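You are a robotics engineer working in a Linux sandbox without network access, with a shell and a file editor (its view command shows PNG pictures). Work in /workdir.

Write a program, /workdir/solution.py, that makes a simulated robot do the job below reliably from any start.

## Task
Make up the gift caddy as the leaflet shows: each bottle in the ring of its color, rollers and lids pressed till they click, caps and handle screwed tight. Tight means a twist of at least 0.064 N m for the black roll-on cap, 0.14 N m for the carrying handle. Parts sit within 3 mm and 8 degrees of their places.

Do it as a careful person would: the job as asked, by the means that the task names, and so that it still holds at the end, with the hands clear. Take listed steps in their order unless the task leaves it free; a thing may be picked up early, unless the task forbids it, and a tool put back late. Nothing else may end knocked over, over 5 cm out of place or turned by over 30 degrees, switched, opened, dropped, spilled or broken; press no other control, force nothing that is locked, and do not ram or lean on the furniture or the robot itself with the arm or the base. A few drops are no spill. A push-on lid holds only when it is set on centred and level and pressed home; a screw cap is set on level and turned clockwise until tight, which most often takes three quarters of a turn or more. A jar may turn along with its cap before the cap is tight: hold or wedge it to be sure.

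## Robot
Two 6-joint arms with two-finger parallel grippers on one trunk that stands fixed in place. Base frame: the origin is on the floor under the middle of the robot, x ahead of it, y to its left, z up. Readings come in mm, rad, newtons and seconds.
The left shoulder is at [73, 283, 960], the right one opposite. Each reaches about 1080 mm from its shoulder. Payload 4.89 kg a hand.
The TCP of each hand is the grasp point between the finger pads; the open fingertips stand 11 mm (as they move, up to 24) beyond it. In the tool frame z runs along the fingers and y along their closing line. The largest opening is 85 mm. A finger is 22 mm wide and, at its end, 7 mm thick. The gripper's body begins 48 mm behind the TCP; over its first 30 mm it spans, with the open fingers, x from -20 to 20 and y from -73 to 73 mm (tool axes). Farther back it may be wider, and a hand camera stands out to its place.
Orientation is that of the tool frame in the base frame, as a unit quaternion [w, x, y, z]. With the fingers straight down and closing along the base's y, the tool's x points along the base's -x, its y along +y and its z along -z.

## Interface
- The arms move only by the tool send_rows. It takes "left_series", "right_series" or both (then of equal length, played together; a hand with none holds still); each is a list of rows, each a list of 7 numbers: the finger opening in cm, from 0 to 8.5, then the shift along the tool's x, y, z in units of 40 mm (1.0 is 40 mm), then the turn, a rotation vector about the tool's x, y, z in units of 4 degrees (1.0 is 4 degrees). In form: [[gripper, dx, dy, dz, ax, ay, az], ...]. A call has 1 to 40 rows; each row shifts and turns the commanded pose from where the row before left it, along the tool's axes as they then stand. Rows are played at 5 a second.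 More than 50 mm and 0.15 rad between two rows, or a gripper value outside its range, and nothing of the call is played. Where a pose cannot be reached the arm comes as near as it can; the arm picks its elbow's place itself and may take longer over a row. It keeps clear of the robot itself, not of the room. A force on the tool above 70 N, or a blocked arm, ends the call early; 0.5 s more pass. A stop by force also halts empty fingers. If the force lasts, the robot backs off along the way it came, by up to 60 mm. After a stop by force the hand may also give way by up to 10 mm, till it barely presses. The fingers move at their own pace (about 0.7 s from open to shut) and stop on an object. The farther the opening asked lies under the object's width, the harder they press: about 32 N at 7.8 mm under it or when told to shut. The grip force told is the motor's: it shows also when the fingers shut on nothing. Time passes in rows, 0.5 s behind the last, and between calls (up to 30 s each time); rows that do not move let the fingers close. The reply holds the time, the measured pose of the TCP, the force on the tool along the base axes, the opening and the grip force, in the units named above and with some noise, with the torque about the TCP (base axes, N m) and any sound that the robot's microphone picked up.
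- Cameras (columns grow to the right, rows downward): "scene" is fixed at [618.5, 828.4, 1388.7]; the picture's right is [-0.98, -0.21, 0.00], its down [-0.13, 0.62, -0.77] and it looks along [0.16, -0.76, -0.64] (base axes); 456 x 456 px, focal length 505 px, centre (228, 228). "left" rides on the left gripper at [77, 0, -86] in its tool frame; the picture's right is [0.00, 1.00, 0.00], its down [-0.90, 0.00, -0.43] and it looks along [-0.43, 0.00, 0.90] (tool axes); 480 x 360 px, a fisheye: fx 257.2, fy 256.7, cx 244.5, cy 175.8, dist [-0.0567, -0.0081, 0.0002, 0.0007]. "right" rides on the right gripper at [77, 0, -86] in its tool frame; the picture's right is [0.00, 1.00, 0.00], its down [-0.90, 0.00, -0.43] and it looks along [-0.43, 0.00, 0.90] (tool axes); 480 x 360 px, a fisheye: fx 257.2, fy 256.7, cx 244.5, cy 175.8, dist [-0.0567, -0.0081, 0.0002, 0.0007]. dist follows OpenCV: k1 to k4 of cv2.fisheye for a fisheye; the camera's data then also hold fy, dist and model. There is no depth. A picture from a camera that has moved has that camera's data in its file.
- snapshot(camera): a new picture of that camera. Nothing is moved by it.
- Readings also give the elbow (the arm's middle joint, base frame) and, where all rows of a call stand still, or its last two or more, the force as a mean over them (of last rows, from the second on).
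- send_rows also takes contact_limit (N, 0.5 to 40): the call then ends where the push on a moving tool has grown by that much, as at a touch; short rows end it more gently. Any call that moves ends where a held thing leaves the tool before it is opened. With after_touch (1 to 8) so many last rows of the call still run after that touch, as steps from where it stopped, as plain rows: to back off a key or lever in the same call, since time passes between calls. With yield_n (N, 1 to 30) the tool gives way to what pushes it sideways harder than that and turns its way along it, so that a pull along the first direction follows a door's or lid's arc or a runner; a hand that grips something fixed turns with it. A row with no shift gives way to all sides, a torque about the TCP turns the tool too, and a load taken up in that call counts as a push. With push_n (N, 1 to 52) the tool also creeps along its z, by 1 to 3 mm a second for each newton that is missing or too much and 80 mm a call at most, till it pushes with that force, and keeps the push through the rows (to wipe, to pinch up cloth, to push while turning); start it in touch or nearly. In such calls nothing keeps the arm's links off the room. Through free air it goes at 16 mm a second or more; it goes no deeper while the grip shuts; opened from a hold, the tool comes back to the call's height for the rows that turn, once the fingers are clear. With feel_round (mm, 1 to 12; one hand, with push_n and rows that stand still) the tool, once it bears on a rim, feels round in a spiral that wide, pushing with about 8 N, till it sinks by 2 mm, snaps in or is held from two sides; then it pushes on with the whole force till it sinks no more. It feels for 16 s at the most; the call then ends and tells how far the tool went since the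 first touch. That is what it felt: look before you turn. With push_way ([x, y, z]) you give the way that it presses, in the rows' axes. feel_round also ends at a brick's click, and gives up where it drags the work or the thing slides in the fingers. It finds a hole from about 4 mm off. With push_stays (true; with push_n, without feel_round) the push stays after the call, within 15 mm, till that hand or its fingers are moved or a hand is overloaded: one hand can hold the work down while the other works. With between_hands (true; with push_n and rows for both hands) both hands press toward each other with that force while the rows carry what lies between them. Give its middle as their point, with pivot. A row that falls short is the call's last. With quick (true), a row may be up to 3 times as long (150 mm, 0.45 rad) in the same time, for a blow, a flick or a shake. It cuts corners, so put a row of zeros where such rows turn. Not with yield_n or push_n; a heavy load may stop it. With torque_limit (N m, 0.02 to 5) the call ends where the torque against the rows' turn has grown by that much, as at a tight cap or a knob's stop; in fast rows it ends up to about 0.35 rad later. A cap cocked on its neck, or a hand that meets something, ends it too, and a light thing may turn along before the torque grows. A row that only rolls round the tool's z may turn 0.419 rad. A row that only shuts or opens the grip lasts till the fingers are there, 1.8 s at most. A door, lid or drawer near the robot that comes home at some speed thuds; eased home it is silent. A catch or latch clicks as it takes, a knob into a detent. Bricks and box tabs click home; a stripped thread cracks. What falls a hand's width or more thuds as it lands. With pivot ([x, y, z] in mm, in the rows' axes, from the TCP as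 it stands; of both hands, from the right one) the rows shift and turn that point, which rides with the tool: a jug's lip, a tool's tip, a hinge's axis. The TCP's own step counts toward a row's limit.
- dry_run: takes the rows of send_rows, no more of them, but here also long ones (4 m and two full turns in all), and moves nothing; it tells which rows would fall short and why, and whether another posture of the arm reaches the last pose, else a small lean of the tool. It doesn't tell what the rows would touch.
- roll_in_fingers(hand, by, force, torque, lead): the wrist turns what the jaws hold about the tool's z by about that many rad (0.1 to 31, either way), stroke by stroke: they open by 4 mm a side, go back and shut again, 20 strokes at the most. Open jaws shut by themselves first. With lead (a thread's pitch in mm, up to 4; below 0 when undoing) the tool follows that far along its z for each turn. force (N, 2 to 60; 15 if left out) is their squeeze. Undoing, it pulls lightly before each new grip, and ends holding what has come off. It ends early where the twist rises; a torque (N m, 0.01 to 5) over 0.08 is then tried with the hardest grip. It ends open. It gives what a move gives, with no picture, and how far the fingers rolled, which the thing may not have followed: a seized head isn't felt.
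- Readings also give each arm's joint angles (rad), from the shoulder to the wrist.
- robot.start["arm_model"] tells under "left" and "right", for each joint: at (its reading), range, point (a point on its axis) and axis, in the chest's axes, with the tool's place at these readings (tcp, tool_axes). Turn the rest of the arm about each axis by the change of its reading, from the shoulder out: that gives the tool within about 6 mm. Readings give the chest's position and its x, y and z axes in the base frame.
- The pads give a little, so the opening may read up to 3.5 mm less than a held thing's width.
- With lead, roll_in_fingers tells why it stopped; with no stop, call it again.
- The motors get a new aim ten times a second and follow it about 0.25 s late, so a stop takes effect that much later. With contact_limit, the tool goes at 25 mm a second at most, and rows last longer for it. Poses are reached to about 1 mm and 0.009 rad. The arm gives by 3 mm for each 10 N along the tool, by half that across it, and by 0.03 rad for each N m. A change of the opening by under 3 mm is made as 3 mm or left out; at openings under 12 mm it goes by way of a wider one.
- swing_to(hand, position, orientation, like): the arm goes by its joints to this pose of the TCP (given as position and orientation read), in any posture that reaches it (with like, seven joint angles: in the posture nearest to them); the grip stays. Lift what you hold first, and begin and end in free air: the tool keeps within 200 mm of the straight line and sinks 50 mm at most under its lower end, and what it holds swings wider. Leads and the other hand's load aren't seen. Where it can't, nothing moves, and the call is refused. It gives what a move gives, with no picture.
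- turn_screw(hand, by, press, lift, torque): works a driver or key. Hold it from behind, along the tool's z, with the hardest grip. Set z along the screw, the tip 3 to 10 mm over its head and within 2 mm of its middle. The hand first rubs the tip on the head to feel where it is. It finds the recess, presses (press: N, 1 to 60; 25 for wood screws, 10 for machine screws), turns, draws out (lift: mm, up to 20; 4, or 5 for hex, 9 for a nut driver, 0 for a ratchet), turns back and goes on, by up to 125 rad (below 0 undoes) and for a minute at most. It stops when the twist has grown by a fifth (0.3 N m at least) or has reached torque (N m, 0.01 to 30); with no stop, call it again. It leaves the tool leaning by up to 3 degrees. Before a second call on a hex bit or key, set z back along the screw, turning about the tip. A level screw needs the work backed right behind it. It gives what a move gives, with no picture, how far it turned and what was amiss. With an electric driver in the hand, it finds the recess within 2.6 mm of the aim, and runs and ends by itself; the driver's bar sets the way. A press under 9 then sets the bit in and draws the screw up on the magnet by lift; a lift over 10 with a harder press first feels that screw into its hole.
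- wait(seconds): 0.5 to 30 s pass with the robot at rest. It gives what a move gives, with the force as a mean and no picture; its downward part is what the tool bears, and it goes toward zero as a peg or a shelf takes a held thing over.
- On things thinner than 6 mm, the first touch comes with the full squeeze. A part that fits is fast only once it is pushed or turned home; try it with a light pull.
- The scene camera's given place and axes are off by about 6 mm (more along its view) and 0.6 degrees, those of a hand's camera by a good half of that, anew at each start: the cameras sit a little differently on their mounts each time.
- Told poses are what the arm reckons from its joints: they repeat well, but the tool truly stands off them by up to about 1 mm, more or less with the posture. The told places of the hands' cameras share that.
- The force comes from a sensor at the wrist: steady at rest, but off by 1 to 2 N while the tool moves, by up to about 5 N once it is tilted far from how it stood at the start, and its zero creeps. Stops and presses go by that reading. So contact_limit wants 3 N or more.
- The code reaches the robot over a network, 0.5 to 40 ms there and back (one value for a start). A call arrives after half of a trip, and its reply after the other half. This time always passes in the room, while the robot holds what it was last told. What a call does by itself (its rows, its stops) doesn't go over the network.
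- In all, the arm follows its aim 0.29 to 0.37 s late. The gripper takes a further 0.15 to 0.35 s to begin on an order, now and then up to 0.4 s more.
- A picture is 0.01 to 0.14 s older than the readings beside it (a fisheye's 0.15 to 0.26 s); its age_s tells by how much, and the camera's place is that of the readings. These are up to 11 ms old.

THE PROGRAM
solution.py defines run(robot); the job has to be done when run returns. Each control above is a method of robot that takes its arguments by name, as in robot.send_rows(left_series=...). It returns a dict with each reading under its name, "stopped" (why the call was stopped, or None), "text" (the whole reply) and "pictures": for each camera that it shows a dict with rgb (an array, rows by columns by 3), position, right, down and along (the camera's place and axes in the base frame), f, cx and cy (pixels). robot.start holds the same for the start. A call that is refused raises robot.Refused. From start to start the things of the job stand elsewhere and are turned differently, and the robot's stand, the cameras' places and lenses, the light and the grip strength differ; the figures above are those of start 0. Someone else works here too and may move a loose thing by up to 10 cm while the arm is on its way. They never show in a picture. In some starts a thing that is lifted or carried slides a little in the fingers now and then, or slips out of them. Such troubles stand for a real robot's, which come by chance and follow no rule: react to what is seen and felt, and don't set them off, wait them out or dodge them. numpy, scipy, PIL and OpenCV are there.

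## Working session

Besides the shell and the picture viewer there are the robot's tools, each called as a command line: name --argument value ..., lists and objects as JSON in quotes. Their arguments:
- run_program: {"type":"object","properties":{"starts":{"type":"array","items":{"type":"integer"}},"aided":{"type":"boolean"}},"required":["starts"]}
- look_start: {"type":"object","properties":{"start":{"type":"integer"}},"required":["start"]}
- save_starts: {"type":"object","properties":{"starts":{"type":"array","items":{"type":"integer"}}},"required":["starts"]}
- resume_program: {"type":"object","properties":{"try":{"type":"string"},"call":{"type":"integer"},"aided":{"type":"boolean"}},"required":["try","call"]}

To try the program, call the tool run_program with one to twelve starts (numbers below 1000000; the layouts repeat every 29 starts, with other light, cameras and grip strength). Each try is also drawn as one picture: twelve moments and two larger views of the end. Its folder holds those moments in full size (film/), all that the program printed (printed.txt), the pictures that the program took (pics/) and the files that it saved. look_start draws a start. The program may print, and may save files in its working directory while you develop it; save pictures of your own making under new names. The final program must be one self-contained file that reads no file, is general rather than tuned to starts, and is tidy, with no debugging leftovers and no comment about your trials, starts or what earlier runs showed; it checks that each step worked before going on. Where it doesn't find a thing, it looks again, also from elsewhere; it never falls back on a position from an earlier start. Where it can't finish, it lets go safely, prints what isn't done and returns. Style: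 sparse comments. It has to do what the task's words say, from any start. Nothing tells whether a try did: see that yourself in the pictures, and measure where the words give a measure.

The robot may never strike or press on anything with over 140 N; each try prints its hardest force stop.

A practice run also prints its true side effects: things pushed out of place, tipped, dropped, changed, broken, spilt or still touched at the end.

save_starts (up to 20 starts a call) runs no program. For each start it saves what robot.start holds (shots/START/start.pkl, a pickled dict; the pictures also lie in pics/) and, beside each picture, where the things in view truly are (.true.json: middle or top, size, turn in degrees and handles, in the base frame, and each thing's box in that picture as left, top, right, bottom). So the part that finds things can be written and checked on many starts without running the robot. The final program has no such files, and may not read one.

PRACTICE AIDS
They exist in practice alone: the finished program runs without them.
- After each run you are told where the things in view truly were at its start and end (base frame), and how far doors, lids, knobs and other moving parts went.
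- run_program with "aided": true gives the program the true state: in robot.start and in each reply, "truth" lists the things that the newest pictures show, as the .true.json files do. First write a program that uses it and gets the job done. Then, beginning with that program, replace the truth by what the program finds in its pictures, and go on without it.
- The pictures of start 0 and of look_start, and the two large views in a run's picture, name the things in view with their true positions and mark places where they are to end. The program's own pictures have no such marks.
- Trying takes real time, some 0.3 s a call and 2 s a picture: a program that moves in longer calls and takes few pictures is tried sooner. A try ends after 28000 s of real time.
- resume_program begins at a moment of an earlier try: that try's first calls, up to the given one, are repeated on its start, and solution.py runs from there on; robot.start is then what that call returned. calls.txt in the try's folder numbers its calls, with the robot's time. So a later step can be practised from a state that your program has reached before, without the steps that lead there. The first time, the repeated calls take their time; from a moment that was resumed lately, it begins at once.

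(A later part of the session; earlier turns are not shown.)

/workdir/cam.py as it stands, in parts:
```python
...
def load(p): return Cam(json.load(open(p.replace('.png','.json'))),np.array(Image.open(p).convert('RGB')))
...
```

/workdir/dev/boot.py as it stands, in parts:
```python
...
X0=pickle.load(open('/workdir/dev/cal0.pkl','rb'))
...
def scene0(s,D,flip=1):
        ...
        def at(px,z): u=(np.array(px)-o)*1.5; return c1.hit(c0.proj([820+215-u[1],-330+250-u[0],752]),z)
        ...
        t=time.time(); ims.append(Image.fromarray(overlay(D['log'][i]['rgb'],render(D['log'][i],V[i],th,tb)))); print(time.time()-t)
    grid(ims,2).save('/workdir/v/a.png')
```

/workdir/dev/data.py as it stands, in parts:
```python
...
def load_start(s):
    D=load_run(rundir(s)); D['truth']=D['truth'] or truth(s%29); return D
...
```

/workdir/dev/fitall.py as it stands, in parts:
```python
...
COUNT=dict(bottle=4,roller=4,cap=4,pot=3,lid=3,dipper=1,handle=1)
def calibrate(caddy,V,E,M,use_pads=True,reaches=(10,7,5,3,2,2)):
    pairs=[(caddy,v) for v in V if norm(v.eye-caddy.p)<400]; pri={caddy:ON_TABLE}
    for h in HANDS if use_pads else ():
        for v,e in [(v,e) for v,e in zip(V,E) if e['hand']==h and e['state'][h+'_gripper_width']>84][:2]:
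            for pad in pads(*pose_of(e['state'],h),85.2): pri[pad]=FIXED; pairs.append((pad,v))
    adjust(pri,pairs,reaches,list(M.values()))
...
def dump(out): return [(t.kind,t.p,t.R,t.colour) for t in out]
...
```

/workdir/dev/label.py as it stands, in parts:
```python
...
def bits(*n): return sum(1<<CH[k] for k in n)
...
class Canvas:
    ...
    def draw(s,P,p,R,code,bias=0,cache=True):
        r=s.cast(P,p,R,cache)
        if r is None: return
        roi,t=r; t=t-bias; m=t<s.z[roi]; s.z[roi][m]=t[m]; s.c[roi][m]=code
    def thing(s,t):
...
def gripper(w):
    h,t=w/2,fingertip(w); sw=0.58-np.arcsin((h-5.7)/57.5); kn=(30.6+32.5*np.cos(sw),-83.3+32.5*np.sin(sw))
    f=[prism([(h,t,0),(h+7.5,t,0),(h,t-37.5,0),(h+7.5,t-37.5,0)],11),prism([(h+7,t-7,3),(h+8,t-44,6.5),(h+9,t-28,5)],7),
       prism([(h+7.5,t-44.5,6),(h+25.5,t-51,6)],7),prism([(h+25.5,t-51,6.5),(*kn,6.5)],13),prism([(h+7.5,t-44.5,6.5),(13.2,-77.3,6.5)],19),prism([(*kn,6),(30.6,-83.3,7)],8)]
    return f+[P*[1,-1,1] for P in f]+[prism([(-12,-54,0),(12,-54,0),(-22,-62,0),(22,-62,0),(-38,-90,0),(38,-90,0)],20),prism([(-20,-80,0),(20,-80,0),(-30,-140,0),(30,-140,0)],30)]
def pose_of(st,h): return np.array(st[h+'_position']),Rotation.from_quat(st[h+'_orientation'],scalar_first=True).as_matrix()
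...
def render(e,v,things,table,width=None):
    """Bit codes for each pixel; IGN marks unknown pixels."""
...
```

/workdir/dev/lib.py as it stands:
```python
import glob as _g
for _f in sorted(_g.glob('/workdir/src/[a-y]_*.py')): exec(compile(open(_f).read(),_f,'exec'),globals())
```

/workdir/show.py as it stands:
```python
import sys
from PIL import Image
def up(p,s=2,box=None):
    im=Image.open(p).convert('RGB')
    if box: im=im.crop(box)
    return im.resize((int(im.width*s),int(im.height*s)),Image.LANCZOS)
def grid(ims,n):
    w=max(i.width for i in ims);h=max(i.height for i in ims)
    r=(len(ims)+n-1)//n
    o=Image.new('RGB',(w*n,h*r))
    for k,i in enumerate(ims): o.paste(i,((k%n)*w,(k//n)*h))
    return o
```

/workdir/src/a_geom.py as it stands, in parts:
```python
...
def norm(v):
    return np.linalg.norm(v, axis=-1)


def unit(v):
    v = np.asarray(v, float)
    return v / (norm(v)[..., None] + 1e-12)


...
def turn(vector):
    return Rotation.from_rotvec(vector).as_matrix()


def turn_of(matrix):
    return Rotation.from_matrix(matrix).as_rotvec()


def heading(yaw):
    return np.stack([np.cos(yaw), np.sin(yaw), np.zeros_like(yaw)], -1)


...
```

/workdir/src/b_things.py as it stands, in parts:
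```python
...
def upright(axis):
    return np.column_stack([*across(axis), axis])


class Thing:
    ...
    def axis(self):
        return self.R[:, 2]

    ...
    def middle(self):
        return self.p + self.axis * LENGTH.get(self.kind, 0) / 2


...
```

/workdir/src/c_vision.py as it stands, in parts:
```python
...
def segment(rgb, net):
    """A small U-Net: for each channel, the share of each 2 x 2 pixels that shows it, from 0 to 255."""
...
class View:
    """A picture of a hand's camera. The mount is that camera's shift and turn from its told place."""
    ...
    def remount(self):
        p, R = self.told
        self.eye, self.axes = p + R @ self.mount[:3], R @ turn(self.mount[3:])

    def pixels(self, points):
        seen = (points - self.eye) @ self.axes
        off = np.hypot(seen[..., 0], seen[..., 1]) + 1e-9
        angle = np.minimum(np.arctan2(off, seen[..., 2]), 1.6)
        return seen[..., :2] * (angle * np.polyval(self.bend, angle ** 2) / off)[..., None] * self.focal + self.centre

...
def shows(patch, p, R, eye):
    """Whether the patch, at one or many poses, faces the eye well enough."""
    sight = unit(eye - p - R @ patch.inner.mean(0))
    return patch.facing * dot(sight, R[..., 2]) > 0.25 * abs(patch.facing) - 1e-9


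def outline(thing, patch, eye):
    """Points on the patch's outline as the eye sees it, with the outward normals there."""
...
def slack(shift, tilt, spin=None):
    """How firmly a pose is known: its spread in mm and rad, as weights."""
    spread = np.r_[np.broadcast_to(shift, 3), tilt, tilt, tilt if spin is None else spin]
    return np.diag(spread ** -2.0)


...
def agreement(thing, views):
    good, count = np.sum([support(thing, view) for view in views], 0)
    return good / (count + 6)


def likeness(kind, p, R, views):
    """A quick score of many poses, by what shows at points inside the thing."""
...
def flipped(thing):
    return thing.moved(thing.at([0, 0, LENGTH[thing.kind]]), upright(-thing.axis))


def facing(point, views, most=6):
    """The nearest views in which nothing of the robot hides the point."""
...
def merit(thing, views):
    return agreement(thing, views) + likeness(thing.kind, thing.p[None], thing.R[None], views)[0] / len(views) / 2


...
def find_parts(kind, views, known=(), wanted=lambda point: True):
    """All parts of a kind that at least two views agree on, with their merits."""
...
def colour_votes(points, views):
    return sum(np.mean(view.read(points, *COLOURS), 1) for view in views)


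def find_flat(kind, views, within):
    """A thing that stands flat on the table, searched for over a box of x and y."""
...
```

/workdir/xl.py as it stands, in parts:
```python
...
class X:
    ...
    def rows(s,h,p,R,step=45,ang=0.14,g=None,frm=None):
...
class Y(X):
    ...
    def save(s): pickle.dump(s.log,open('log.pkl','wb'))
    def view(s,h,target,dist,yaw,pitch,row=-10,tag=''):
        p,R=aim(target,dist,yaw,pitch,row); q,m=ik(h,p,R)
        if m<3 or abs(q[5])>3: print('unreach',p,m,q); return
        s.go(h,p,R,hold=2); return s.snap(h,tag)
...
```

```bash
cd /workdir; cat collect1.py; tail -2 dev/t1.log; ls dev/fits
```

```text
import sys,time,pickle; sys.path.insert(0,'/workdir/src')
from a_geom import *
def run(robot):
    st=robot.start; arms={h:Arm(st,h) for h in HANDS}
    rng=np.random.default_rng(int(st['pictures']['scene']['rgb'].sum()))
    def pose(r,h): return np.array(r[h+'_position']),Rotation.from_quat(r[h+'_orientation'],scalar_first=True).as_matrix()
    cur={h:pose(st,h) for h in HANDS}; op={h:85. for h in HANDS}; log=[]; last=[st]
    def aim(t,dist,yaw,pitch,row):
        R=downward(rad(yaw),rad(pitch)); a=CAMERA_LEAN+rad(row); return np.array(t,float)-R@(CAMERA_AT+dist*np.array([-np.sin(a),0,np.cos(a)])),R
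    def path(goals):
        qs={h:(arms[h].joints(*cur[h])[0],arms[h].joints(*goals.get(h,cur[h]))[0]) for h in HANDS}
        n=int(max(2,max(max(abs(b-a).max()/.11,norm(goals.get(h,cur[h])[0]-cur[h][0])/35) for h,(a,b) in qs.items())))+1
        return {h:a+(b-a)*np.linspace(0,1,n+1)[:,None] for h,(a,b) in qs.items()}
    def ok(goals):
        if any(arms[h].joints(*g)[1]<0 for h,g in goals.items()): return False
        Q=path(goals); B={h:np.concatenate([carry(hand_balls(85),*arms[h].pose(Q[h])),arms[h].balls(Q[h])],1) for h in HANDS}
        for h in HANDS:
            b=B[h].reshape(-1,4); low=b[:,2]-b[:,3]
            if (low<np.where(b[:,1]-b[:,3]<-130,912,845)).any(): return False
            if (b[:,1]-b[:,3]<-572).any(): return False
            if ((b[:,0]+b[:,3]>985+(b[:,2]-800)*.3)&(abs(b[:,1])<300)).any(): return False
        return min(gap(a,b) for a,b in zip(B['left'],B['right']))>40
    def move(goals,snap=True,tag=''):
        Q=path(goals); rows={}
        for h in goals:
            P,R=arms[h].pose(Q[h]); P[0],R[0]=cur[h]; rows[h]=[]
            for i in range(1,len(P)):
                d=R[i-1].T@(P[i]-P[i-1]); w=turn_of(R[i-1].T@R[i])
                rows[h].append([op[h]/10,*(d/40).tolist(),*(np.degrees(w)/4).tolist()])
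            rows[h]+=[[op[h]/10,0,0,0,0,0,0]]*2; cur[h]=(P[-1],R[-1])
        n=len(rows[h])
        for i in range(0,n,40): last[0]=robot.send_rows(**{h+'_series':r[i:i+40] for h,r in rows.items()},quick=True)
        if last[0]['stopped']:
            print(last[0]['stopped'])
            for h in HANDS: cur[h]=pose(last[0],h)
        for h in goals if snap else ():
            r=robot.snapshot(camera=h); d=dict(r['pictures'][h]); d.pop('rgb'); d.update(hand=h,tag=tag,n=r['taken'],state={k:v for k,v in last[0].items() if k not in('pictures','text','truth')}); log.append(d)
    def rnd(h,caddy=None):
        s=SIDE[h]
        if caddy is not None: return aim([790,0,765]+rng.normal(0,15,3)*[1,1,0],rng.uniform(220,310),caddy*s+rng.normal(0,12),rng.uniform(-25,25),rng.uniform(-20,-5))
        return aim([rng.uniform(690,1020),s*rng.uniform(120,460),750],rng.uniform(150,330),rng.uniform(-150,150)*(rng.random()<.6),rng.uniform(-25,40),rng.uniform(-25,5))
    def tryit(f,**k):
        for _ in range(400):
            g=f()
            if ok(g): move(g,**k); return
        print('no view')
    park={h:(np.array([620,SIDE[h]*350,1030.]),downward()) for h in HANDS}
    move(park,snap=False)
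    for h in HANDS:
        for yaw in(-110,-40,30,110): tryit(lambda:{h:rnd(h,yaw)},tag='caddy')
        tryit(lambda:{h:(np.array([700,SIDE[h]*300,1000.])+rng.normal(0,20,3),downward(0,rng.uniform(-.2,.1)))},tag='area')
    for i in range(8):
        for h in HANDS: op[h]=85. if rng.random()<.4 else float(rng.choice([0,16,26,30,38,48,58,70]))
        tryit(lambda:{h:rnd(h) for h in HANDS},tag='area')
    pickle.dump(dict(log=log,truth=st.get('truth')),open('log.pkl','wb'))
7898 0.80 114 171 196 75 82 280 254 99 13 171 53 210 62 50 43 95 59 101 101
8860 0.90 109 162 182 74 79 249 254 91 12 160 49 203 59 48 41 82 57 88 93
75.pkl
84.pkl
```

```bash
cd /workdir/dev; sleep 100; cat > fit2.py <<'E'
from fitall import *
KEYS=pickle.load(open('/workdir/dev/rollerkeys.pkl','rb'))
DIR={}
for ang,ids in ((0,[1,2,3,5,7,15,16,17,18,20,24,25,26,33,35,37,41,54,56,58,68,69,72,73,75,84,85,94,96,97]),(180,[0,6,9,11,12,13,14,19,27,29,38,40,45,46,47,52,53,57,59,60,61,62,70,71,74,77,79,80,81,82,86,95]),
  (90,[4,8,10,22,28,30,31,32,34,36,39,42,43,44,48,49,50,51,63,64,66,83,87,88,89,90,91,93]),(45,[21,23,55,65]),(135,[67,92])):
    for i in ids: DIR[tuple(KEYS[i])]=ang
def photo(t,vs,parts=None):
    tot=[]
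    for v in vs:
        for part in SHAPES[t.kind][:1]:
            P,N=outline(t,part,v.eye)
            if not len(P): continue
            px=norm(P-v.eye)[:,None]*PIXEL*1.0
            a,b=[cv2.remap(v.img,v.pixels(P+N*px*k).astype(np.float32)[None],None,cv2.INTER_LINEAR,borderMode=cv2.BORDER_REPLICATE)[0] for k in(-1,1)]
            tot.append(np.sqrt(norm(a-b)+.02).mean())
    return np.mean(tot) if tot else 0
def posed(k,c,tl,hd): a=heading(np.float64(hd))*np.sin(tl)+UP*np.cos(tl); return Thing(k,c-a*LENGTH[k]/2,upright(a))
def fit_truth(s,i,t,V):
    k=t['name'].split()[-1]; c=np.array(t['centre'],float); tl=rad(t['tilt']); vs=facing(c,V,12)
    if t['tilt']<=2:
        if k in('cap','pot','dipper'): c[2]+=.5
        th=posed(k,c,0,0)
    elif t['tilt']>=178: th=posed(k,c,np.pi,0)
    else:
        H=np.arange(90)*np.pi/45; C=[posed(k,c,tl,h) for h in H]
        sc=np.array([photo(u,vs) for u in C]); sc=(sc-sc.mean())/(sc.std()+1e-9)
        lk=likeness(k,np.array([u.p for u in C]),np.array([u.R for u in C]),vs); lk=(lk-lk.mean())/(lk.std()+1e-9)
        th=C[(sc+(.5 if k!='roller' else .2)*lk).argmax()]
    fit(th,vs,slack(.12,.004 if t['tilt']<=2 else .01),(3,2,2))
    th.colour={'lavender':'lavender','tea':'green','rose':'rose','citrus':'citrus'}.get(t['name'].split()[0]); return th
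def prep(s,net):
    D=load_start(s); E=D['log']; M={h:np.zeros(6) for h in HANDS}; V=[View(e,M[e['hand']],segment(e['rgb'],net)) for e in E]
    for v,e in zip(V,E): v.img=np.log(cv2.GaussianBlur(e['rgb'].astype(np.float32),(0,0),.6)+15)
    return D,E,M,V
def fit_start(s,net):
    D,E,M,V=prep(s,net); x=X0[s]
    caddy=Thing('caddy',[x[0],x[1],x[3]-24.8],turn(UP*x[2]/100))
    M['left'][:]=np.r_[x[4:7],x[7:10]/200]; M['right'][:]=np.r_[x[10:13],x[13:16]/200]
    for v in V: v.remount()
    if s==62: calibrate(caddy,V,E,M)
    _,tb=scene0(s,D); out=[caddy]
    for k,y in(('bottle board',275),('pot board',-275)):
        vs=facing([810,y,750],V,6); out.append(fit(find_flat(k,vs,((650,1000),(y-200,y+200))),facing([810,y,750],V,12),ON_TABLE))
    lf=[fit(Thing('leaflet',[tb[0]+405,tb[1]+643+dy,740],np.eye(3)),V,slack((50,50,.01),1e-4,.3),(30,25,20,14,10,6,4)) for dy in(-60,0,60)]
    out.append(max(lf,key=lambda t:agreement(t,V))); src=[-1]*4; merits={}
    for i,t in enumerate(D['truth']):
        if i: out.append(fit_truth(s,i,t,V)); src.append(i)
    for k in PARTS:
        have=[t for t in out if t.kind==k]; n=COUNT[k]-len(have)
        if n<=0: continue
        f=find_parts(k,V,have); best=sorted(f,key=f.get,reverse=True); merits[k]=(n,[round(float(f[t]),2) for t in best])
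        for t in best[:n]:
            vs=facing(t.middle,V,12); t=max((fit(u,vs) for u in(t,flipped(t))),key=lambda u:merit(u,vs)); out.append(t); src.append(-1)
            if k=='bottle': t.colour=COLOURS[colour_votes(t.at(SHAPES[k][1].inner),vs).argmax()]
    return D,M,V,out,tb,merits,src
if __name__=='__main__':
    net=pickle.load(open(sys.argv[1],'rb'))
    for s in map(int,sys.argv[2:]):
        D,M,V,out,tb,merits,src=fit_start(s,net)
        print(s,'leaf',np.round(out[3].p[:2]-tb),round(np.degrees(turn_of(out[3].R)[2])),[(np.round(b.p[:2]-tb).astype(int).tolist(),round(np.degrees(turn_of(b.R)[2]))) for b in out[1:3]],merits,flush=True)
        pickle.dump(dict(M=M,things=dump(out),table=tb,src=src),open(f'fits/{s}.pkl','wb'))
E
export OPENBLAS_NUM_THREADS=1; tail -1 t1.log; pgrep -f train.py
(python fit2.py net1.pkl $(seq 58 2 85) > f0.log 2>&1 &) ; python fit2.py net1.pkl $(seq 59 2 85) > f1.log 2>&1; sleep 15; cat f0.log f1.log
```

```text
9917 102 152 165 67 79 234 240 85 11 158 47 184 56 45 40 77 53 80 87
58 leaf [417. 651.] -1 [([216, 917], 0), ([216, 367], 0)] {'cap': (1, []), 'lid': (3, [1.57, 1.55, 1.51]), 'handle': (1, [1.0])}
60 leaf [416. 609.] 0 [([215, 918], 0), ([215, 367], 0)] {'cap': (1, []), 'lid': (3, [1.57, 1.56, 1.49]), 'handle': (1, [0.96])}
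62 leaf [408. 668.] -2 [([215, 917], 0), ([222, 364], 1)] {'cap': (1, []), 'lid': (3, [1.44, 1.39, 1.36]), 'handle': (1, [0.43])}
64 leaf [408. 648.] 0 [([215, 918], 0), ([216, 368], 0)] {'cap': (1, []), 'lid': (3, [1.55, 1.52, 1.41]), 'handle': (1, [1.12])}
66 leaf [403. 708.] -2 [([215, 919], 0), ([215, 368], 0)] {'cap': (1, []), 'lid': (3, [1.58, 1.55, 1.49]), 'handle': (1, [1.11])}
68 leaf [411. 657.] 0 [([215, 918], 0), ([215, 368], 0)] {'cap': (1, []), 'lid': (3, [1.59, 1.55, 1.5]), 'handle': (1, [0.83])}
70 leaf [421. 657.] -1 [([215, 919], 0), ([215, 368], 0)] {'cap': (1, []), 'lid': (3, [1.55, 1.46, 1.4]), 'handle': (1, [1.02])}
72 leaf [414. 535.] 8 [([215, 918], 0), ([215, 366], 1)] {'cap': (1, []), 'lid': (3, [1.58, 1.55, 1.55]), 'handle': (1, [0.96, 0.34])}
74 leaf [411. 685.] 4 [([215, 918], 0), ([215, 367], 0)] {'cap': (1, [0.05]), 'lid': (3, [1.55, 1.52, 1.48]), 'handle': (1, [0.85])}
76 leaf [421. 683.] 2 [([215, 919], 0), ([197, 365], 1)] {'cap': (1, []), 'lid': (3, [1.59, 1.57, 1.49]), 'handle': (1, [1.13])}
78 leaf [418. 658.] 2 [([214, 921], 5), ([214, 368], 0)] {'cap': (1, []), 'lid': (3, [1.59, 1.52, 1.51]), 'handle': (1, [1.16])}
80 leaf [405. 687.] 2 [([215, 918], 0), ([215, 368], 0)] {'cap': (1, []), 'lid': (3, [1.59, 1.58, 1.54]), 'handle': (1, [0.78])}
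82 leaf [407. 591.] -1 [([215, 918], 0), ([215, 368], 0)] {'cap': (1, [0.87]), 'lid': (3, [1.53, 1.53, 1.3]), 'handle': (1, [1.02])}
84 leaf [399. 584.] 0 [([215, 919], 0), ([224, 367], -1)] {'cap': (1, []), 'lid': (3, [1.58, 1.58, 1.55]), 'handle': (1, [1.06])}
59 leaf [416. 625.] -3 [([214, 918], 0), ([215, 367], 1)] {'cap': (1, []), 'lid': (3, [1.56, 1.49, 1.47]), 'handle': (1, [0.51, 0.45])}
61 leaf [417. 619.] -7 [([215, 918], 0), ([211, 362], 3)] {'cap': (1, []), 'lid': (3, [1.51, 1.38, 1.27]), 'handle': (1, [0.89])}
63 leaf [409. 622.] 1 [([215, 917], 0), ([228, 384], -12)] {'cap': (1, []), 'lid': (3, [1.61, 1.56, 1.53]), 'handle': (1, [0.93])}
65 leaf [413. 712.] 4 [([215, 918], 0), ([215, 368], 0)] {'cap': (1, []), 'lid': (3, [1.57, 1.57, 1.56]), 'handle': (1, [1.12])}
67 leaf [391. 703.] -3 [([214, 918], 0), ([214, 367], 0)] {'cap': (1, []), 'lid': (3, [1.57, 1.57, 1.56]), 'handle': (1, [0.97])}
69 leaf [416. 571.] 3 [([216, 918], 0), ([215, 367], 0)] {'cap': (1, []), 'lid': (3, [1.59, 1.55, 1.55]), 'handle': (1, [1.05])}
71 leaf [417. 651.] 3 [([215, 918], 0), ([215, 368], 0)] {'cap': (1, []), 'lid': (3, [1.55, 1.54, 1.52]), 'handle': (1, [0.99])}
73 leaf [415. 658.] -4 [([214, 918], 0), ([215, 368], 0)] {'cap': (1, []), 'lid': (3, [1.61, 1.56, 1.54]), 'handle': (1, [1.07])}
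75 leaf [415. 614.] -2 [([214, 918], 0), ([215, 368], 0)] {'cap': (1, []), 'lid': (3, [1.6, 1.58, 1.54]), 'handle': (1, [0.77])}
77 leaf [416. 627.] -1 [([215, 918], 0), ([236, 334], -136)] {'cap': (1, []), 'lid': (3, [1.53, 1.5, 1.45]), 'handle': (1, [0.9])}
79 leaf [416. 564.] 9 [([215, 918], 0), ([227, 371], -1)] {'cap': (1, []), 'lid': (3, [1.6, 1.58, 1.58]), 'handle': (1, [1.08])}
81 leaf [401. 691.] 3 [([214, 917], 0), ([215, 366], 0)] {'cap': (1, []), 'lid': (3, [1.58, 1.53, 1.49]), 'handle': (1, [0.86])}
83 leaf [409. 682.] -2 [([214, 918], 0), ([214, 367], 0)] {'cap': (1, []), 'lid': (3, [1.59, 1.56, 1.55]), 'handle': (1, [1.02])}
85 leaf [406. 583.] -6 [([215, 918], 0), ([215, 367], 0)] {'cap': (1, []), 'lid': (3, [1.59, 1.59, 1.57]), 'handle': (1, [0.99])}
```

```bash
cd /workdir/dev; cat > cap4.py <<'E'
from fit2 import *
def undump(L): return [Thing(*a) for a in L]
def reload(s,net):
    D,E,M,V=prep(s,net); F=pickle.load(open(f'fits/{s}.pkl','rb'))
    for h in HANDS: M[h][:]=F['M'][h]
    for v in V: v.remount()
    return D,E,M,V,F,undump(F['things'])
if __name__=='__main__':
  net=pickle.load(open(sys.argv[1],'rb'))
  for s in map(int,sys.argv[2:]):
    D,E,M,V,F,T=reload(s,net)
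    T=[t for t,i in zip(T,F['src']) if i>0 or t.kind!='cap']; src=[i for t,i in zip(undump(F['things']),F['src']) if i>0 or t.kind!='cap']
    for v,e in zip(V,E):
        f=e['rgb'].astype(np.float32); lum=cv2.resize(f[...,0],(240,180),interpolation=cv2.INTER_AREA); tb=v.maps['table']>200
        ref=np.median(lum[tb]) if tb.sum()>100 else 170
        code=render(e,v,T,F['table']); busy=cv2.resize((((code&bits(*PARTS,'robot','caddy','leaflet'))>0)|((code&IGN)>0)|((code&bits('table','board','stand'))==0)).astype(np.uint8),(240,180),interpolation=cv2.INTER_NEAREST)
        v.maps['cap']=(np.clip((.5-lum/ref)/.15+.5,0,1)*255*(1-busy)).astype(np.uint8); v.maps['cover']=np.maximum(busy*255,v.maps['cap'])
    keep=SHAPES['cap']; SHAPES['cap']=keep[:1]
    f=find_parts('cap',V,[t for t in T if t.kind in PARTS],lambda p:p[1]>-50); best=sorted(f,key=f.get,reverse=True)
    for t in best[:1]:
        vs=facing(t.middle,V,12); fit(t,vs); T.append(t if t.axis[2]>0 else flipped(t)); src.append(-1)
    SHAPES['cap']=keep
    print(s,[(round(f[t],2),np.round(t.middle-[*F['table'],0],1).tolist(),round(np.degrees(np.arccos(abs(t.axis[2]))))) for t in best[:3]],flush=True)
    F.update(things=dump(T),src=src); pickle.dump(F,open(f'fits/{s}.pkl','wb'))
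E
export OPENBLAS_NUM_THREADS=1; (python cap4.py net1.pkl $(seq 58 2 85) > f0.log 2>&1 &) ; python cap4.py net1.pkl $(seq 59 2 85) > f1.log 2>&1; sleep 10; cat f0.log f1.log
```

```text
58 [(np.float64(0.81), [243.1, 818.6, 762.5], 9), (np.float64(0.41), [255.7, 759.3, 747.4], 89), (np.float64(0.29), [-2.8, 550.0, 749.8], 88)]
60 [(np.float64(0.85), [191.5, 773.7, 751.7], 5), (np.float64(0.27), [-9.3, 732.0, 749.8], 45)]
62 [(np.float64(0.76), [184.4, 822.5, 765.8], 2), (np.float64(0.49), [-0.8, 675.1, 754.7], 71), (np.float64(0.49), [-2.5, 631.4, 752.9], 75)]
64 [(np.float64(0.78), [215.7, 834.1, 766.6], 2), (np.float64(0.66), [105.7, 765.5, 741.8], 56), (np.float64(0.64), [100.9, 747.5, 742.7], 60)]
66 [(np.float64(0.94), [214.9, 834.4, 765.5], 8), (np.float64(0.52), [372.1, 932.8, 748.0], 86), (np.float64(0.37), [63.1, 681.6, 744.8], 47)]
68 [(np.float64(0.94), [245.0, 838.2, 764.2], 9), (np.float64(0.3), [199.7, 706.8, 744.1], 61), (np.float64(0.21), [111.4, 644.9, 751.9], 86)]
70 [(np.float64(0.92), [213.8, 833.8, 766.6], 12), (np.float64(-0.02), [283.5, 872.1, 793.6], 24)]
72 [(np.float64(0.41), [214.8, 832.4, 767.7], 12), (np.float64(0.25), [36.3, 667.0, 812.6], 56)]
74 [(np.float64(1.07), [191.3, 812.8, 760.5], 4), (np.float64(0.6), [344.2, 933.4, 758.4], 76), (np.float64(0.53), [315.0, 1078.6, 742.8], 76)]
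76 [(np.float64(0.66), [211.3, 809.9, 754.4], 22), (np.float64(0.5), [131.4, 693.9, 740.4], 86), (np.float64(0.49), [135.3, 628.7, 744.4], 85)]
78 [(np.float64(1.01), [222.0, 838.0, 761.7], 7), (np.float64(0.29), [109.7, 724.6, 740.7], 29), (np.float64(0.28), [-7.8, 684.0, 745.2], 67)]
80 [(np.float64(0.97), [215.9, 834.7, 762.2], 8)]
82 [(np.float64(1.18), [142.4, 787.3, 753.1], 5), (np.float64(0.79), [358.9, 865.4, 746.3], 61), (np.float64(0.52), [-14.0, 691.6, 742.3], 50)]
84 [(np.float64(0.95), [184.1, 805.7, 760.1], 5), (np.float64(0.25), [176.6, 722.2, 751.3], 49), (np.float64(0.23), [163.7, 685.2, 745.8], 84)]
59 [(np.float64(1.05), [239.7, 831.0, 762.7], 5), (np.float64(0.56), [358.2, 840.4, 748.5], 78), (np.float64(0.41), [348.0, 970.4, 745.8], 68)]
61 [(np.float64(0.72), [216.0, 833.1, 765.6], 11), (np.float64(0.67), [115.1, 684.6, 745.6], 85), (np.float64(0.49), [207.0, 762.0, 747.4], 62)]
63 [(np.float64(1.08), [247.9, 763.8, 750.2], 89), (np.float64(0.23), [-5.7, 776.3, 751.7], 42), (np.float64(0.23), [-2.6, 653.4, 754.9], 50)]
65 [(np.float64(0.71), [118.7, 666.2, 743.2], 88), (np.float64(0.69), [136.7, 682.2, 741.8], 84), (np.float64(0.66), [93.3, 643.7, 743.1], 90)]
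67 [(np.float64(0.85), [221.6, 786.5, 752.8], 2), (np.float64(0.41), [-9.4, 658.4, 741.8], 60), (np.float64(0.37), [-6.0, 829.0, 747.2], 79)]
69 [(np.float64(0.9), [169.8, 764.8, 750.8], 90), (np.float64(0.54), [150.1, 702.5, 751.3], 87), (np.float64(0.41), [154.9, 718.0, 744.3], 61)]
71 [(np.float64(0.7), [216.0, 833.5, 765.1], 6), (np.float64(0.28), [-5.0, 585.8, 748.5], 76), (np.float64(0.26), [124.4, 659.5, 740.2], 65)]
73 [(np.float64(0.8), [181.8, 806.8, 761.2], 3), (np.float64(0.52), [173.6, 672.1, 743.2], 73), (np.float64(0.46), [-10.4, 656.2, 744.0], 75)]
75 [(np.float64(1.01), [215.2, 834.3, 763.9], 3), (np.float64(0.39), [-5.4, 638.0, 748.4], 84), (np.float64(0.22), [-10.0, 663.2, 742.3], 76)]
77 [(np.float64(0.75), [184.7, 827.7, 767.3], 6), (np.float64(0.37), [34.8, 743.9, 743.1], 68), (np.float64(0.32), [30.4, 723.1, 741.7], 86)]
79 [(np.float64(0.95), [212.7, 776.5, 750.8], 19), (np.float64(0.42), [98.6, 742.8, 743.2], 53), (np.float64(0.36), [89.5, 667.1, 750.9], 89)]
81 [(np.float64(0.8), [178.8, 786.1, 750.7], 89), (np.float64(0.57), [174.5, 742.4, 744.6], 76), (np.float64(0.55), [163.7, 679.9, 745.6], 77)]
83 [(np.float64(0.64), [239.8, 815.2, 765.9], 5), (np.float64(0.43), [115.9, 675.0, 745.6], 82), (np.float64(0.21), [108.3, 644.4, 763.9], 88)]
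85 [(np.float64(0.79), [240.5, 834.7, 765.4], 7), (np.float64(0.36), [3.4, 635.3, 761.8], 58), (np.float64(0.22), [-6.5, 671.8, 746.9], 84)]
```

```bash
cd /workdir/dev; cat > review.py <<'E'
from label import *
from show import grid
def undump(L): return [Thing(*a) for a in L]
def crop(e,v,t,size=110,span=None,draw=True,label=''):
    span=span or (max(LENGTH[t.kind],2*RADIUS[t.kind])*.62+9)
    z=unit(t.middle-v.eye); x=unit(np.cross(v.axes[:,1],z)); y=np.cross(z,x); g=(np.arange(size)+.5-size/2)*2*span/size
    P=t.middle+g[None,:,None]*x+g[:,None,None]*y; im=cv2.remap(e['rgb'],v.pixels(P).astype(np.float32),None,cv2.INTER_CUBIC)
    im=np.ascontiguousarray((255*(im/255.)**.8).astype(np.uint8)); d=norm(t.middle-v.eye)
    for k,part in enumerate(SHAPES[t.kind] if draw else ()):
        if not shows(part,t.p,t.R,v.eye): continue
        Q=outline(t,part,v.eye)[0]-v.eye; uv=np.c_[Q@x,Q@y]/(Q@z)[:,None]*d*size/2/span+size/2-.5
        for u in np.rint(uv).astype(int):
            if 0<=u[0]<size-1 and 0<=u[1]<size-1: im[u[1],u[0]]={'face':(0,255,0),'hollow':(0,0,255),'colour':(255,255,0)}.get(part.channel,(255,0,0))
    cv2.putText(im,label,(1,9),0,.33,(255,255,255),1); return im
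def seen_best(t,E,V,T,n=2):
    out=[]
    for e,v in zip(E,V):
        u=v.pixels(t.middle)
        if not(40<u[0]<440 and 25<u[1]<215): continue
        d=norm(t.middle-v.eye); ray=unit(t.middle-v.eye)
        for o in T:
            if o is not t and o.kind in PARTS:
                for f in(.15,.5,.85):
                    c=o.at([0,0,LENGTH[o.kind]*f])-v.eye
                    if c@ray<norm(t.middle-v.eye) and norm(c-ray*(c@ray))<RADIUS[o.kind]+4: d+=60
        out.append((d,e,v))
    return [(e,v) for _,e,v in sorted(out,key=lambda a:a[0])[:n]]
def load_fit(s):
    D=load_start(s); F=pickle.load(open(f'/workdir/dev/fits/{s}.pkl','rb')); E=D['log']; return E,[View(e,F['M'][e['hand']],None) for e in E],F,undump(F['things'])
if __name__=='__main__':
    cond=eval('lambda t,src,s,i:'+sys.argv[1]); size=int(sys.argv[2]); n=int(sys.argv[3]); cols=int(sys.argv[4]); ims=[]
    for s in range(58,86):
        E,V,F,T=load_fit(s)
        for i,(t,src) in enumerate(zip(T,F['src'])):
            if t.kind in PARTS and cond(t,src,s,i):
                ims.append(Image.fromarray(np.hstack([crop(e,v,t,size,label=f'{s}.{i}'*(k==0)) for k,(e,v) in enumerate(seen_best(t,E,V,T,n))])))
    print(len(ims)); grid(ims,cols).save('/workdir/v/a.png')
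E
python review.py "t.kind=='cap' and src<0" 130 2 5
```

```text
28
```

View /workdir/v/a.png

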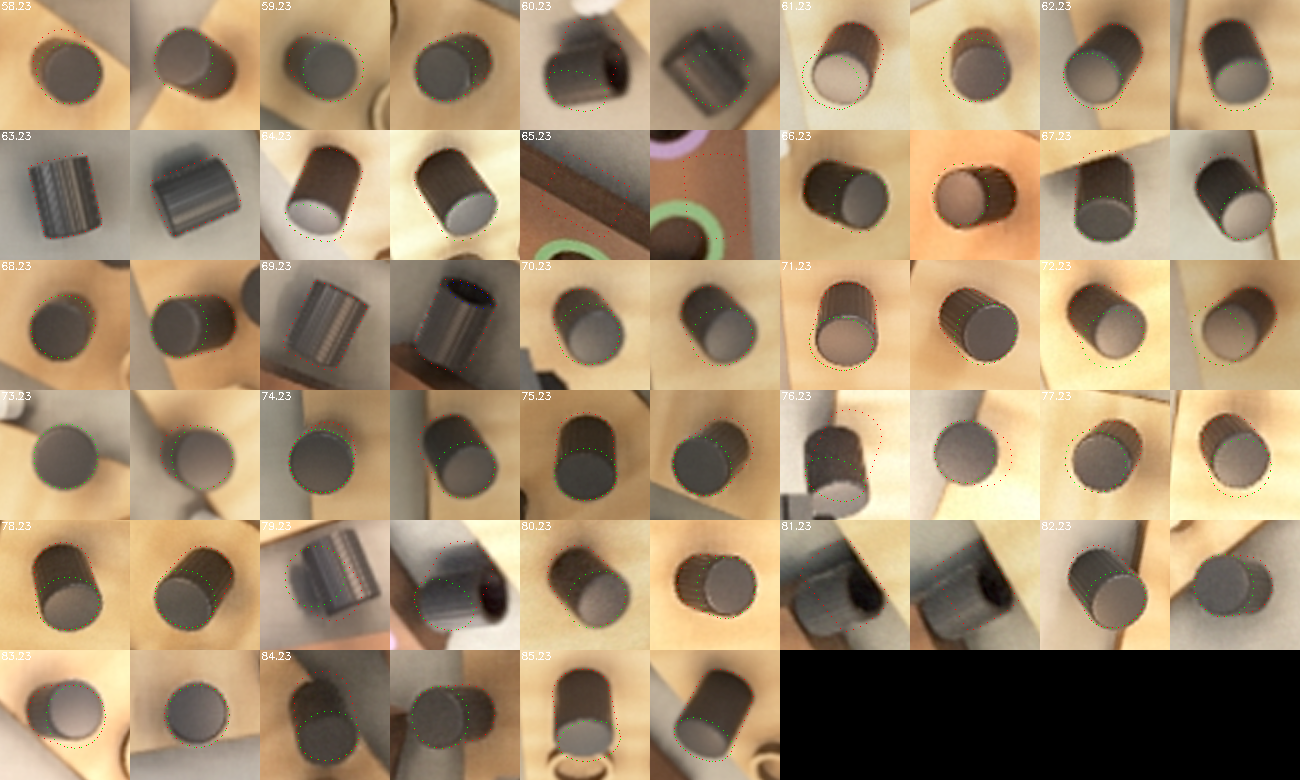

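```bash
cd /workdir/dev; cat > refine.py <<'E'
from review import *
import lib
def pedges(thing,view,reach,raw=False):
    steps=np.arange(-reach-1,reach+1.01,.5); rows=[]
    for k,part in enumerate(SHAPES[thing.kind]):
        if part.channel=='colour' and thing.kind=='bottle' or k and thing.kind=='roller': continue
        P,N=outline(thing,part,view.eye) if shows(part,thing.p,thing.R,view.eye) else ((),())
        if not len(P): continue
        px=norm(P-view.eye)*PIXEL; uv=view.pixels(P[:,None]+(N*px[:,None])[:,None]*steps[:,None]).astype(np.float32)
        I=cv2.remap(view.img,uv,None,cv2.INTER_CUBIC,borderMode=cv2.BORDER_REPLICATE); g=norm(I[:,2:]-I[:,:-2]); c=steps[1:-1]
        pk=(g[:,1:-1]>=g[:,2:])&(g[:,1:-1]>g[:,:-2]); sc=pk*g[:,1:-1]*np.exp(-.5*(c[1:-1]/reach)**2); j=sc.argmax(1)+1; i=np.arange(len(P))
        den=g[i,j-1]-2*g[i,j]+g[i,j+1]; miss=c[j]+.25*np.clip((g[i,j-1]-g[i,j+1])/np.minimum(den,-1e-6),-1,1)
        u=np.rint(view.pixels(P)).astype(int); ins=(u[:,0]>3)&(u[:,0]<476)&(u[:,1]>3)&(u[:,1]<356); u=np.clip(u,0,[479,359])
        vis=ins&(view.depth[u[:,1],u[:,0]]>norm(P-view.eye)-2.2*RADIUS.get(thing.kind,10)-3)&~view.robot[u[:,1],u[:,0]]
        rows.append((P,N,miss,px,pk.any(1)*vis*np.clip(g[i,j]/.12,0,1)**2*(1 if k==0 else .5),np.zeros(len(P),bool))+((np.full(len(P),k),vis) if raw else ()))
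    if raw: return [np.concatenate(a) for a in zip(*rows)] if rows else None
    return Edges(*map(np.concatenate,zip(*rows))) if rows else None
def attach(E,V,T):
    for e,v in zip(E,V):
        v.img=np.sqrt(cv2.GaussianBlur(e['rgb'].astype(np.float32),(0,0),.5)/255+.01)*1.5
        C=Canvas(v)
        for t in T:
            for P in SHAPES[t.kind][0].pieces: C.draw(P,t.p,t.R,1)
        v.depth=C.z.copy(); C.c[:]=0; st=e['state']; h=e['hand']; p,R=pose_of(st,h)
        for P in gripper(min(max(st[h+'_gripper_width'],0),85.3)): C.draw(P,p,R,2,cache=False)
        v.robot=cv2.dilate((C.c==2).astype(np.uint8),np.ones((13,13)))>0
def near_views(t,V,n=12):
    ok=[v for v in V if (abs(v.pixels(t.middle)-[240,180])<[215,165]).all() and dot(unit(t.middle-v.eye),v.axes[:,2])>.5]
    return sorted(ok,key=lambda v:norm(v.eye-t.middle))[:n]
def pfit(t,vs,prior=LOOSE,reaches=(5,4,3,3,2,2,1.5,1.5)):
    old=lib.edges; lib.edges=pedges
    try: return fit(t,vs,prior,reaches)
    finally: lib.edges=old
def pscore(t,vs):
    a=b=0
    for v in vs:
        r=pedges(t,v,2,True)
        if r: a+=(r[4]/(1+(r[2]/.7)**2)).sum(); b+=(r[7]*np.where(r[6]==0,1,.5)).sum()
    return a/(b+10)
def tilt(t): return np.degrees(np.arccos(np.clip(t.axis[2],-1,1)))
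def dump(out): return [(t.kind,t.p,t.R,t.colour) for t in out]
def cand(k,c,a): return Thing(k,np.array(c)-np.array(a)*LENGTH[k]/2,upright(np.array(a,float)))
if __name__=='__main__':
  for s in map(int,sys.argv[1:]):
    E,V,F,T=load_fit(s); attach(E,V,[t for t,i in zip(T,F['src']) if i>0 or t.kind!='cap']); txt=[]
    for i,(t,src) in enumerate(zip(T,F['src'])):
        if t.kind not in PARTS: continue
        vs=near_views(t,V); m=t.middle
        if t.kind=='cap' and src<0:
            C=[t]+[cand('cap',[*m[:2],z],UP) for z in(755.5,765.5)]+[cand('cap',[*m[:2],753],heading(np.float64(h))) for h in np.arange(12)*np.pi/6]
            t=max((pfit(u,vs,slack((8,8,3),.15),(7,6,5,4,3,2,2,1.5)) for u in C),key=lambda u:pscore(u,vs)); T[i]=pfit(t,vs)
            if tilt(T[i])<6: T[i]=pfit(cand('cap',T[i].middle,UP),vs,slack(5,1e-4))
        elif src<0:
            pfit(t,vs,slack(3,.1))
            if tilt(t)<3.5: T[i]=pfit(cand(t.kind,t.middle,UP),vs,slack(5,1e-4))
        else:
            pfit(t,vs,slack(.1,.001 if tilt(t)<2 else .02))
        t=T[i]; sc=pscore(t,vs)
        if src<0 or sc<.3: txt.append(f'{t.kind}{i} z{t.middle[2]:.1f} t{tilt(t):.0f} s{sc:.2f}')
    print(s,'; '.join(txt),flush=True); F['things']=dump(T); pickle.dump(F,open(f'fits/{s}.pkl','wb'))
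E
cp -r fits fits_a
export OPENBLAS_NUM_THREADS=1; time ((python refine.py $(seq 58 2 85) > f0.log 2>&1 &) ; python refine.py $(seq 59 2 85) > f1.log 2>&1); sleep 10; cat f0.log f1.log;  python review.py "t.kind=='cap' and (src<0 or t.axis[2]<.97)" 100 2 7
```

```text
58 dipper11 z794.5 t0 s0.25; lid19 z744.9 t0 s0.64; lid20 z752.0 t16 s0.56; lid21 z755.1 t0 s0.59; handle22 z756.9 t92 s0.58; cap23 z765.7 t0 s0.58
60 dipper11 z794.5 t0 s0.26; roller14 z748.0 t90 s0.26; lid19 z756.0 t0 s0.52; lid20 z746.3 t0 s0.51; lid21 z756.1 t0 s0.52; handle22 z757.4 t81 s0.46; cap23 z753.9 t91 s0.45
62 dipper11 z794.5 t0 s0.22; lid19 z755.7 t0 s0.46; lid20 z755.5 t0 s0.52; lid21 z755.2 t0 s0.55; handle22 z775.6 t90 s0.55; cap23 z763.2 t0 s0.56
64 pot9 z757.4 t0 s0.24; lid19 z755.2 t0 s0.55; lid20 z746.6 t0 s0.59; lid21 z754.6 t0 s0.51; handle22 z754.8 t93 s0.50; cap23 z765.2 t0 s0.59
66 lid19 z745.7 t0 s0.61; lid20 z750.8 t11 s0.58; lid21 z751.0 t13 s0.58; handle22 z758.0 t80 s0.65; cap23 z766.1 t0 s0.61
68 lid19 z753.1 t0 s0.57; lid20 z753.3 t0 s0.61; lid21 z753.4 t0 s0.63; handle22 z755.9 t103 s0.44; cap23 z762.5 t0 s0.60
70 lid19 z755.4 t0 s0.64; lid20 z752.8 t18 s0.61; lid21 z745.6 t0 s0.65; handle22 z758.5 t82 s0.63; cap23 z765.4 t0 s0.61
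72 dipper11 z794.5 t0 s0.29; lid19 z755.0 t0 s0.59; lid20 z754.7 t0 s0.50; lid21 z755.2 t0 s0.61; handle22 z775.4 t90 s0.61; cap23 z764.1 t0 s0.61
74 dipper11 z794.4 t0 s0.25; lid19 z744.6 t0 s0.63; lid20 z744.7 t0 s0.62; lid21 z744.1 t0 s0.55; handle22 z754.5 t93 s0.54; cap23 z763.4 t0 s0.60
76 lid19 z753.8 t0 s0.58; lid20 z754.6 t0 s0.62; lid21 z754.8 t0 s0.65; handle22 z757.4 t80 s0.63; cap23 z764.8 t0 s0.68
78 lid19 z745.2 t4 s0.63; lid20 z756.0 t0 s0.58; lid21 z751.2 t14 s0.59; handle22 z757.2 t94 s0.58; cap23 z763.4 t0 s0.66
80 lid19 z744.5 t0 s0.62; lid20 z754.0 t0 s0.65; lid21 z754.1 t0 s0.60; handle22 z758.0 t82 s0.62; cap23 z764.0 t0 s0.58
82 dipper11 z794.5 t0 s0.28; lid19 z755.2 t0 s0.55; lid20 z755.7 t0 s0.57; lid21 z745.5 t0 s0.63; handle22 z760.8 t83 s0.63; cap23 z754.5 t0 s0.64
84 dipper11 z794.5 t0 s0.29; lid19 z754.0 t0 s0.51; lid20 z755.0 t0 s0.53; lid21 z754.3 t0 s0.51; handle22 z755.4 t92 s0.56; cap23 z763.4 t0 s0.60
59 bottle4 z777.0 t0 s0.25; bottle5 z787.0 t0 s0.26; bottle7 z753.0 t90 s0.27; dipper11 z794.5 t0 s0.27; cap13 z753.0 t90 s0.25; roller14 z758.0 t90 s0.28; cap15 z755.5 t0 s0.23; lid19 z751.8 t14 s0.65; lid20 z750.2 t11 s0.52; lid21 z746.4 t0 s0.61; handle22 z806.4 t159 s0.29; cap23 z763.7 t0 s0.40
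61 dipper11 z794.4 t0 s0.29; lid19 z755.5 t0 s0.55; lid20 z754.9 t0 s0.47; lid21 z754.2 t0 s0.42; handle22 z756.8 t92 s0.50; cap23 z763.9 t0 s0.52
63 lid19 z755.3 t0 s0.58; lid20 z755.1 t0 s0.62; lid21 z756.0 t0 s0.54; handle22 z757.5 t80 s0.59; cap23 z752.1 t91 s0.62
65 lid19 z745.0 t0 s0.64; lid20 z755.9 t0 s0.61; lid21 z746.1 t0 s0.54; handle22 z755.2 t90 s0.57; cap23 z753.1 t89 s0.21
67 lid19 z754.4 t0 s0.62; lid20 z744.1 t0 s0.68; lid21 z754.6 t0 s0.64; handle22 z826.0 t0 s0.62; cap23 z753.3 t0 s0.58
69 lid19 z755.3 t0 s0.61; lid20 z754.7 t0 s0.64; lid21 z745.1 t0 s0.64; handle22 z756.7 t91 s0.67; cap23 z751.7 t90 s0.54
71 dipper11 z794.5 t0 s0.29; lid19 z755.4 t0 s0.46; lid20 z745.1 t0 s0.58; lid21 z755.4 t0 s0.47; handle22 z756.3 t92 s0.60; cap23 z763.9 t0 s0.71
73 lid19 z745.6 t0 s0.56; lid20 z755.0 t0 s0.58; lid21 z754.9 t0 s0.51; handle22 z760.9 t83 s0.73; cap23 z764.2 t0 s0.51
75 lid19 z754.8 t0 s0.63; lid20 z755.2 t0 s0.60; lid21 z751.2 t15 s0.71; handle22 z763.2 t86 s0.65; cap23 z763.9 t0 s0.66
77 dipper11 z794.5 t0 s0.29; lid19 z755.0 t0 s0.47; lid20 z755.1 t0 s0.57; lid21 z756.1 t0 s0.53; handle22 z761.8 t83 s0.44; cap23 z764.4 t0 s0.67
79 lid19 z745.7 t0 s0.71; lid20 z755.1 t0 s0.60; lid21 z755.7 t0 s0.66; handle22 z752.6 t86 s0.57; cap23 z753.7 t7 s0.34
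81 dipper11 z794.5 t0 s0.26; lid19 z745.2 t0 s0.59; lid20 z749.4 t11 s0.65; lid21 z755.4 t0 s0.58; handle22 z775.4 t89 s0.64; cap23 z752.5 t88 s0.43
83 lid19 z746.3 t0 s0.66; lid20 z745.7 t0 s0.61; lid21 z751.3 t14 s0.60; handle22 z752.4 t85 s0.50; cap23 z764.0 t0 s0.58
85 lid19 z755.2 t0 s0.56; lid20 z745.3 t0 s0.65; lid21 z755.2 t0 s0.57; handle22 z827.0 t0 s0.63; cap23 z763.3 t0 s0.57
32
real	1m0.334s
user	0m59.690s
sys	0m0.200s
```

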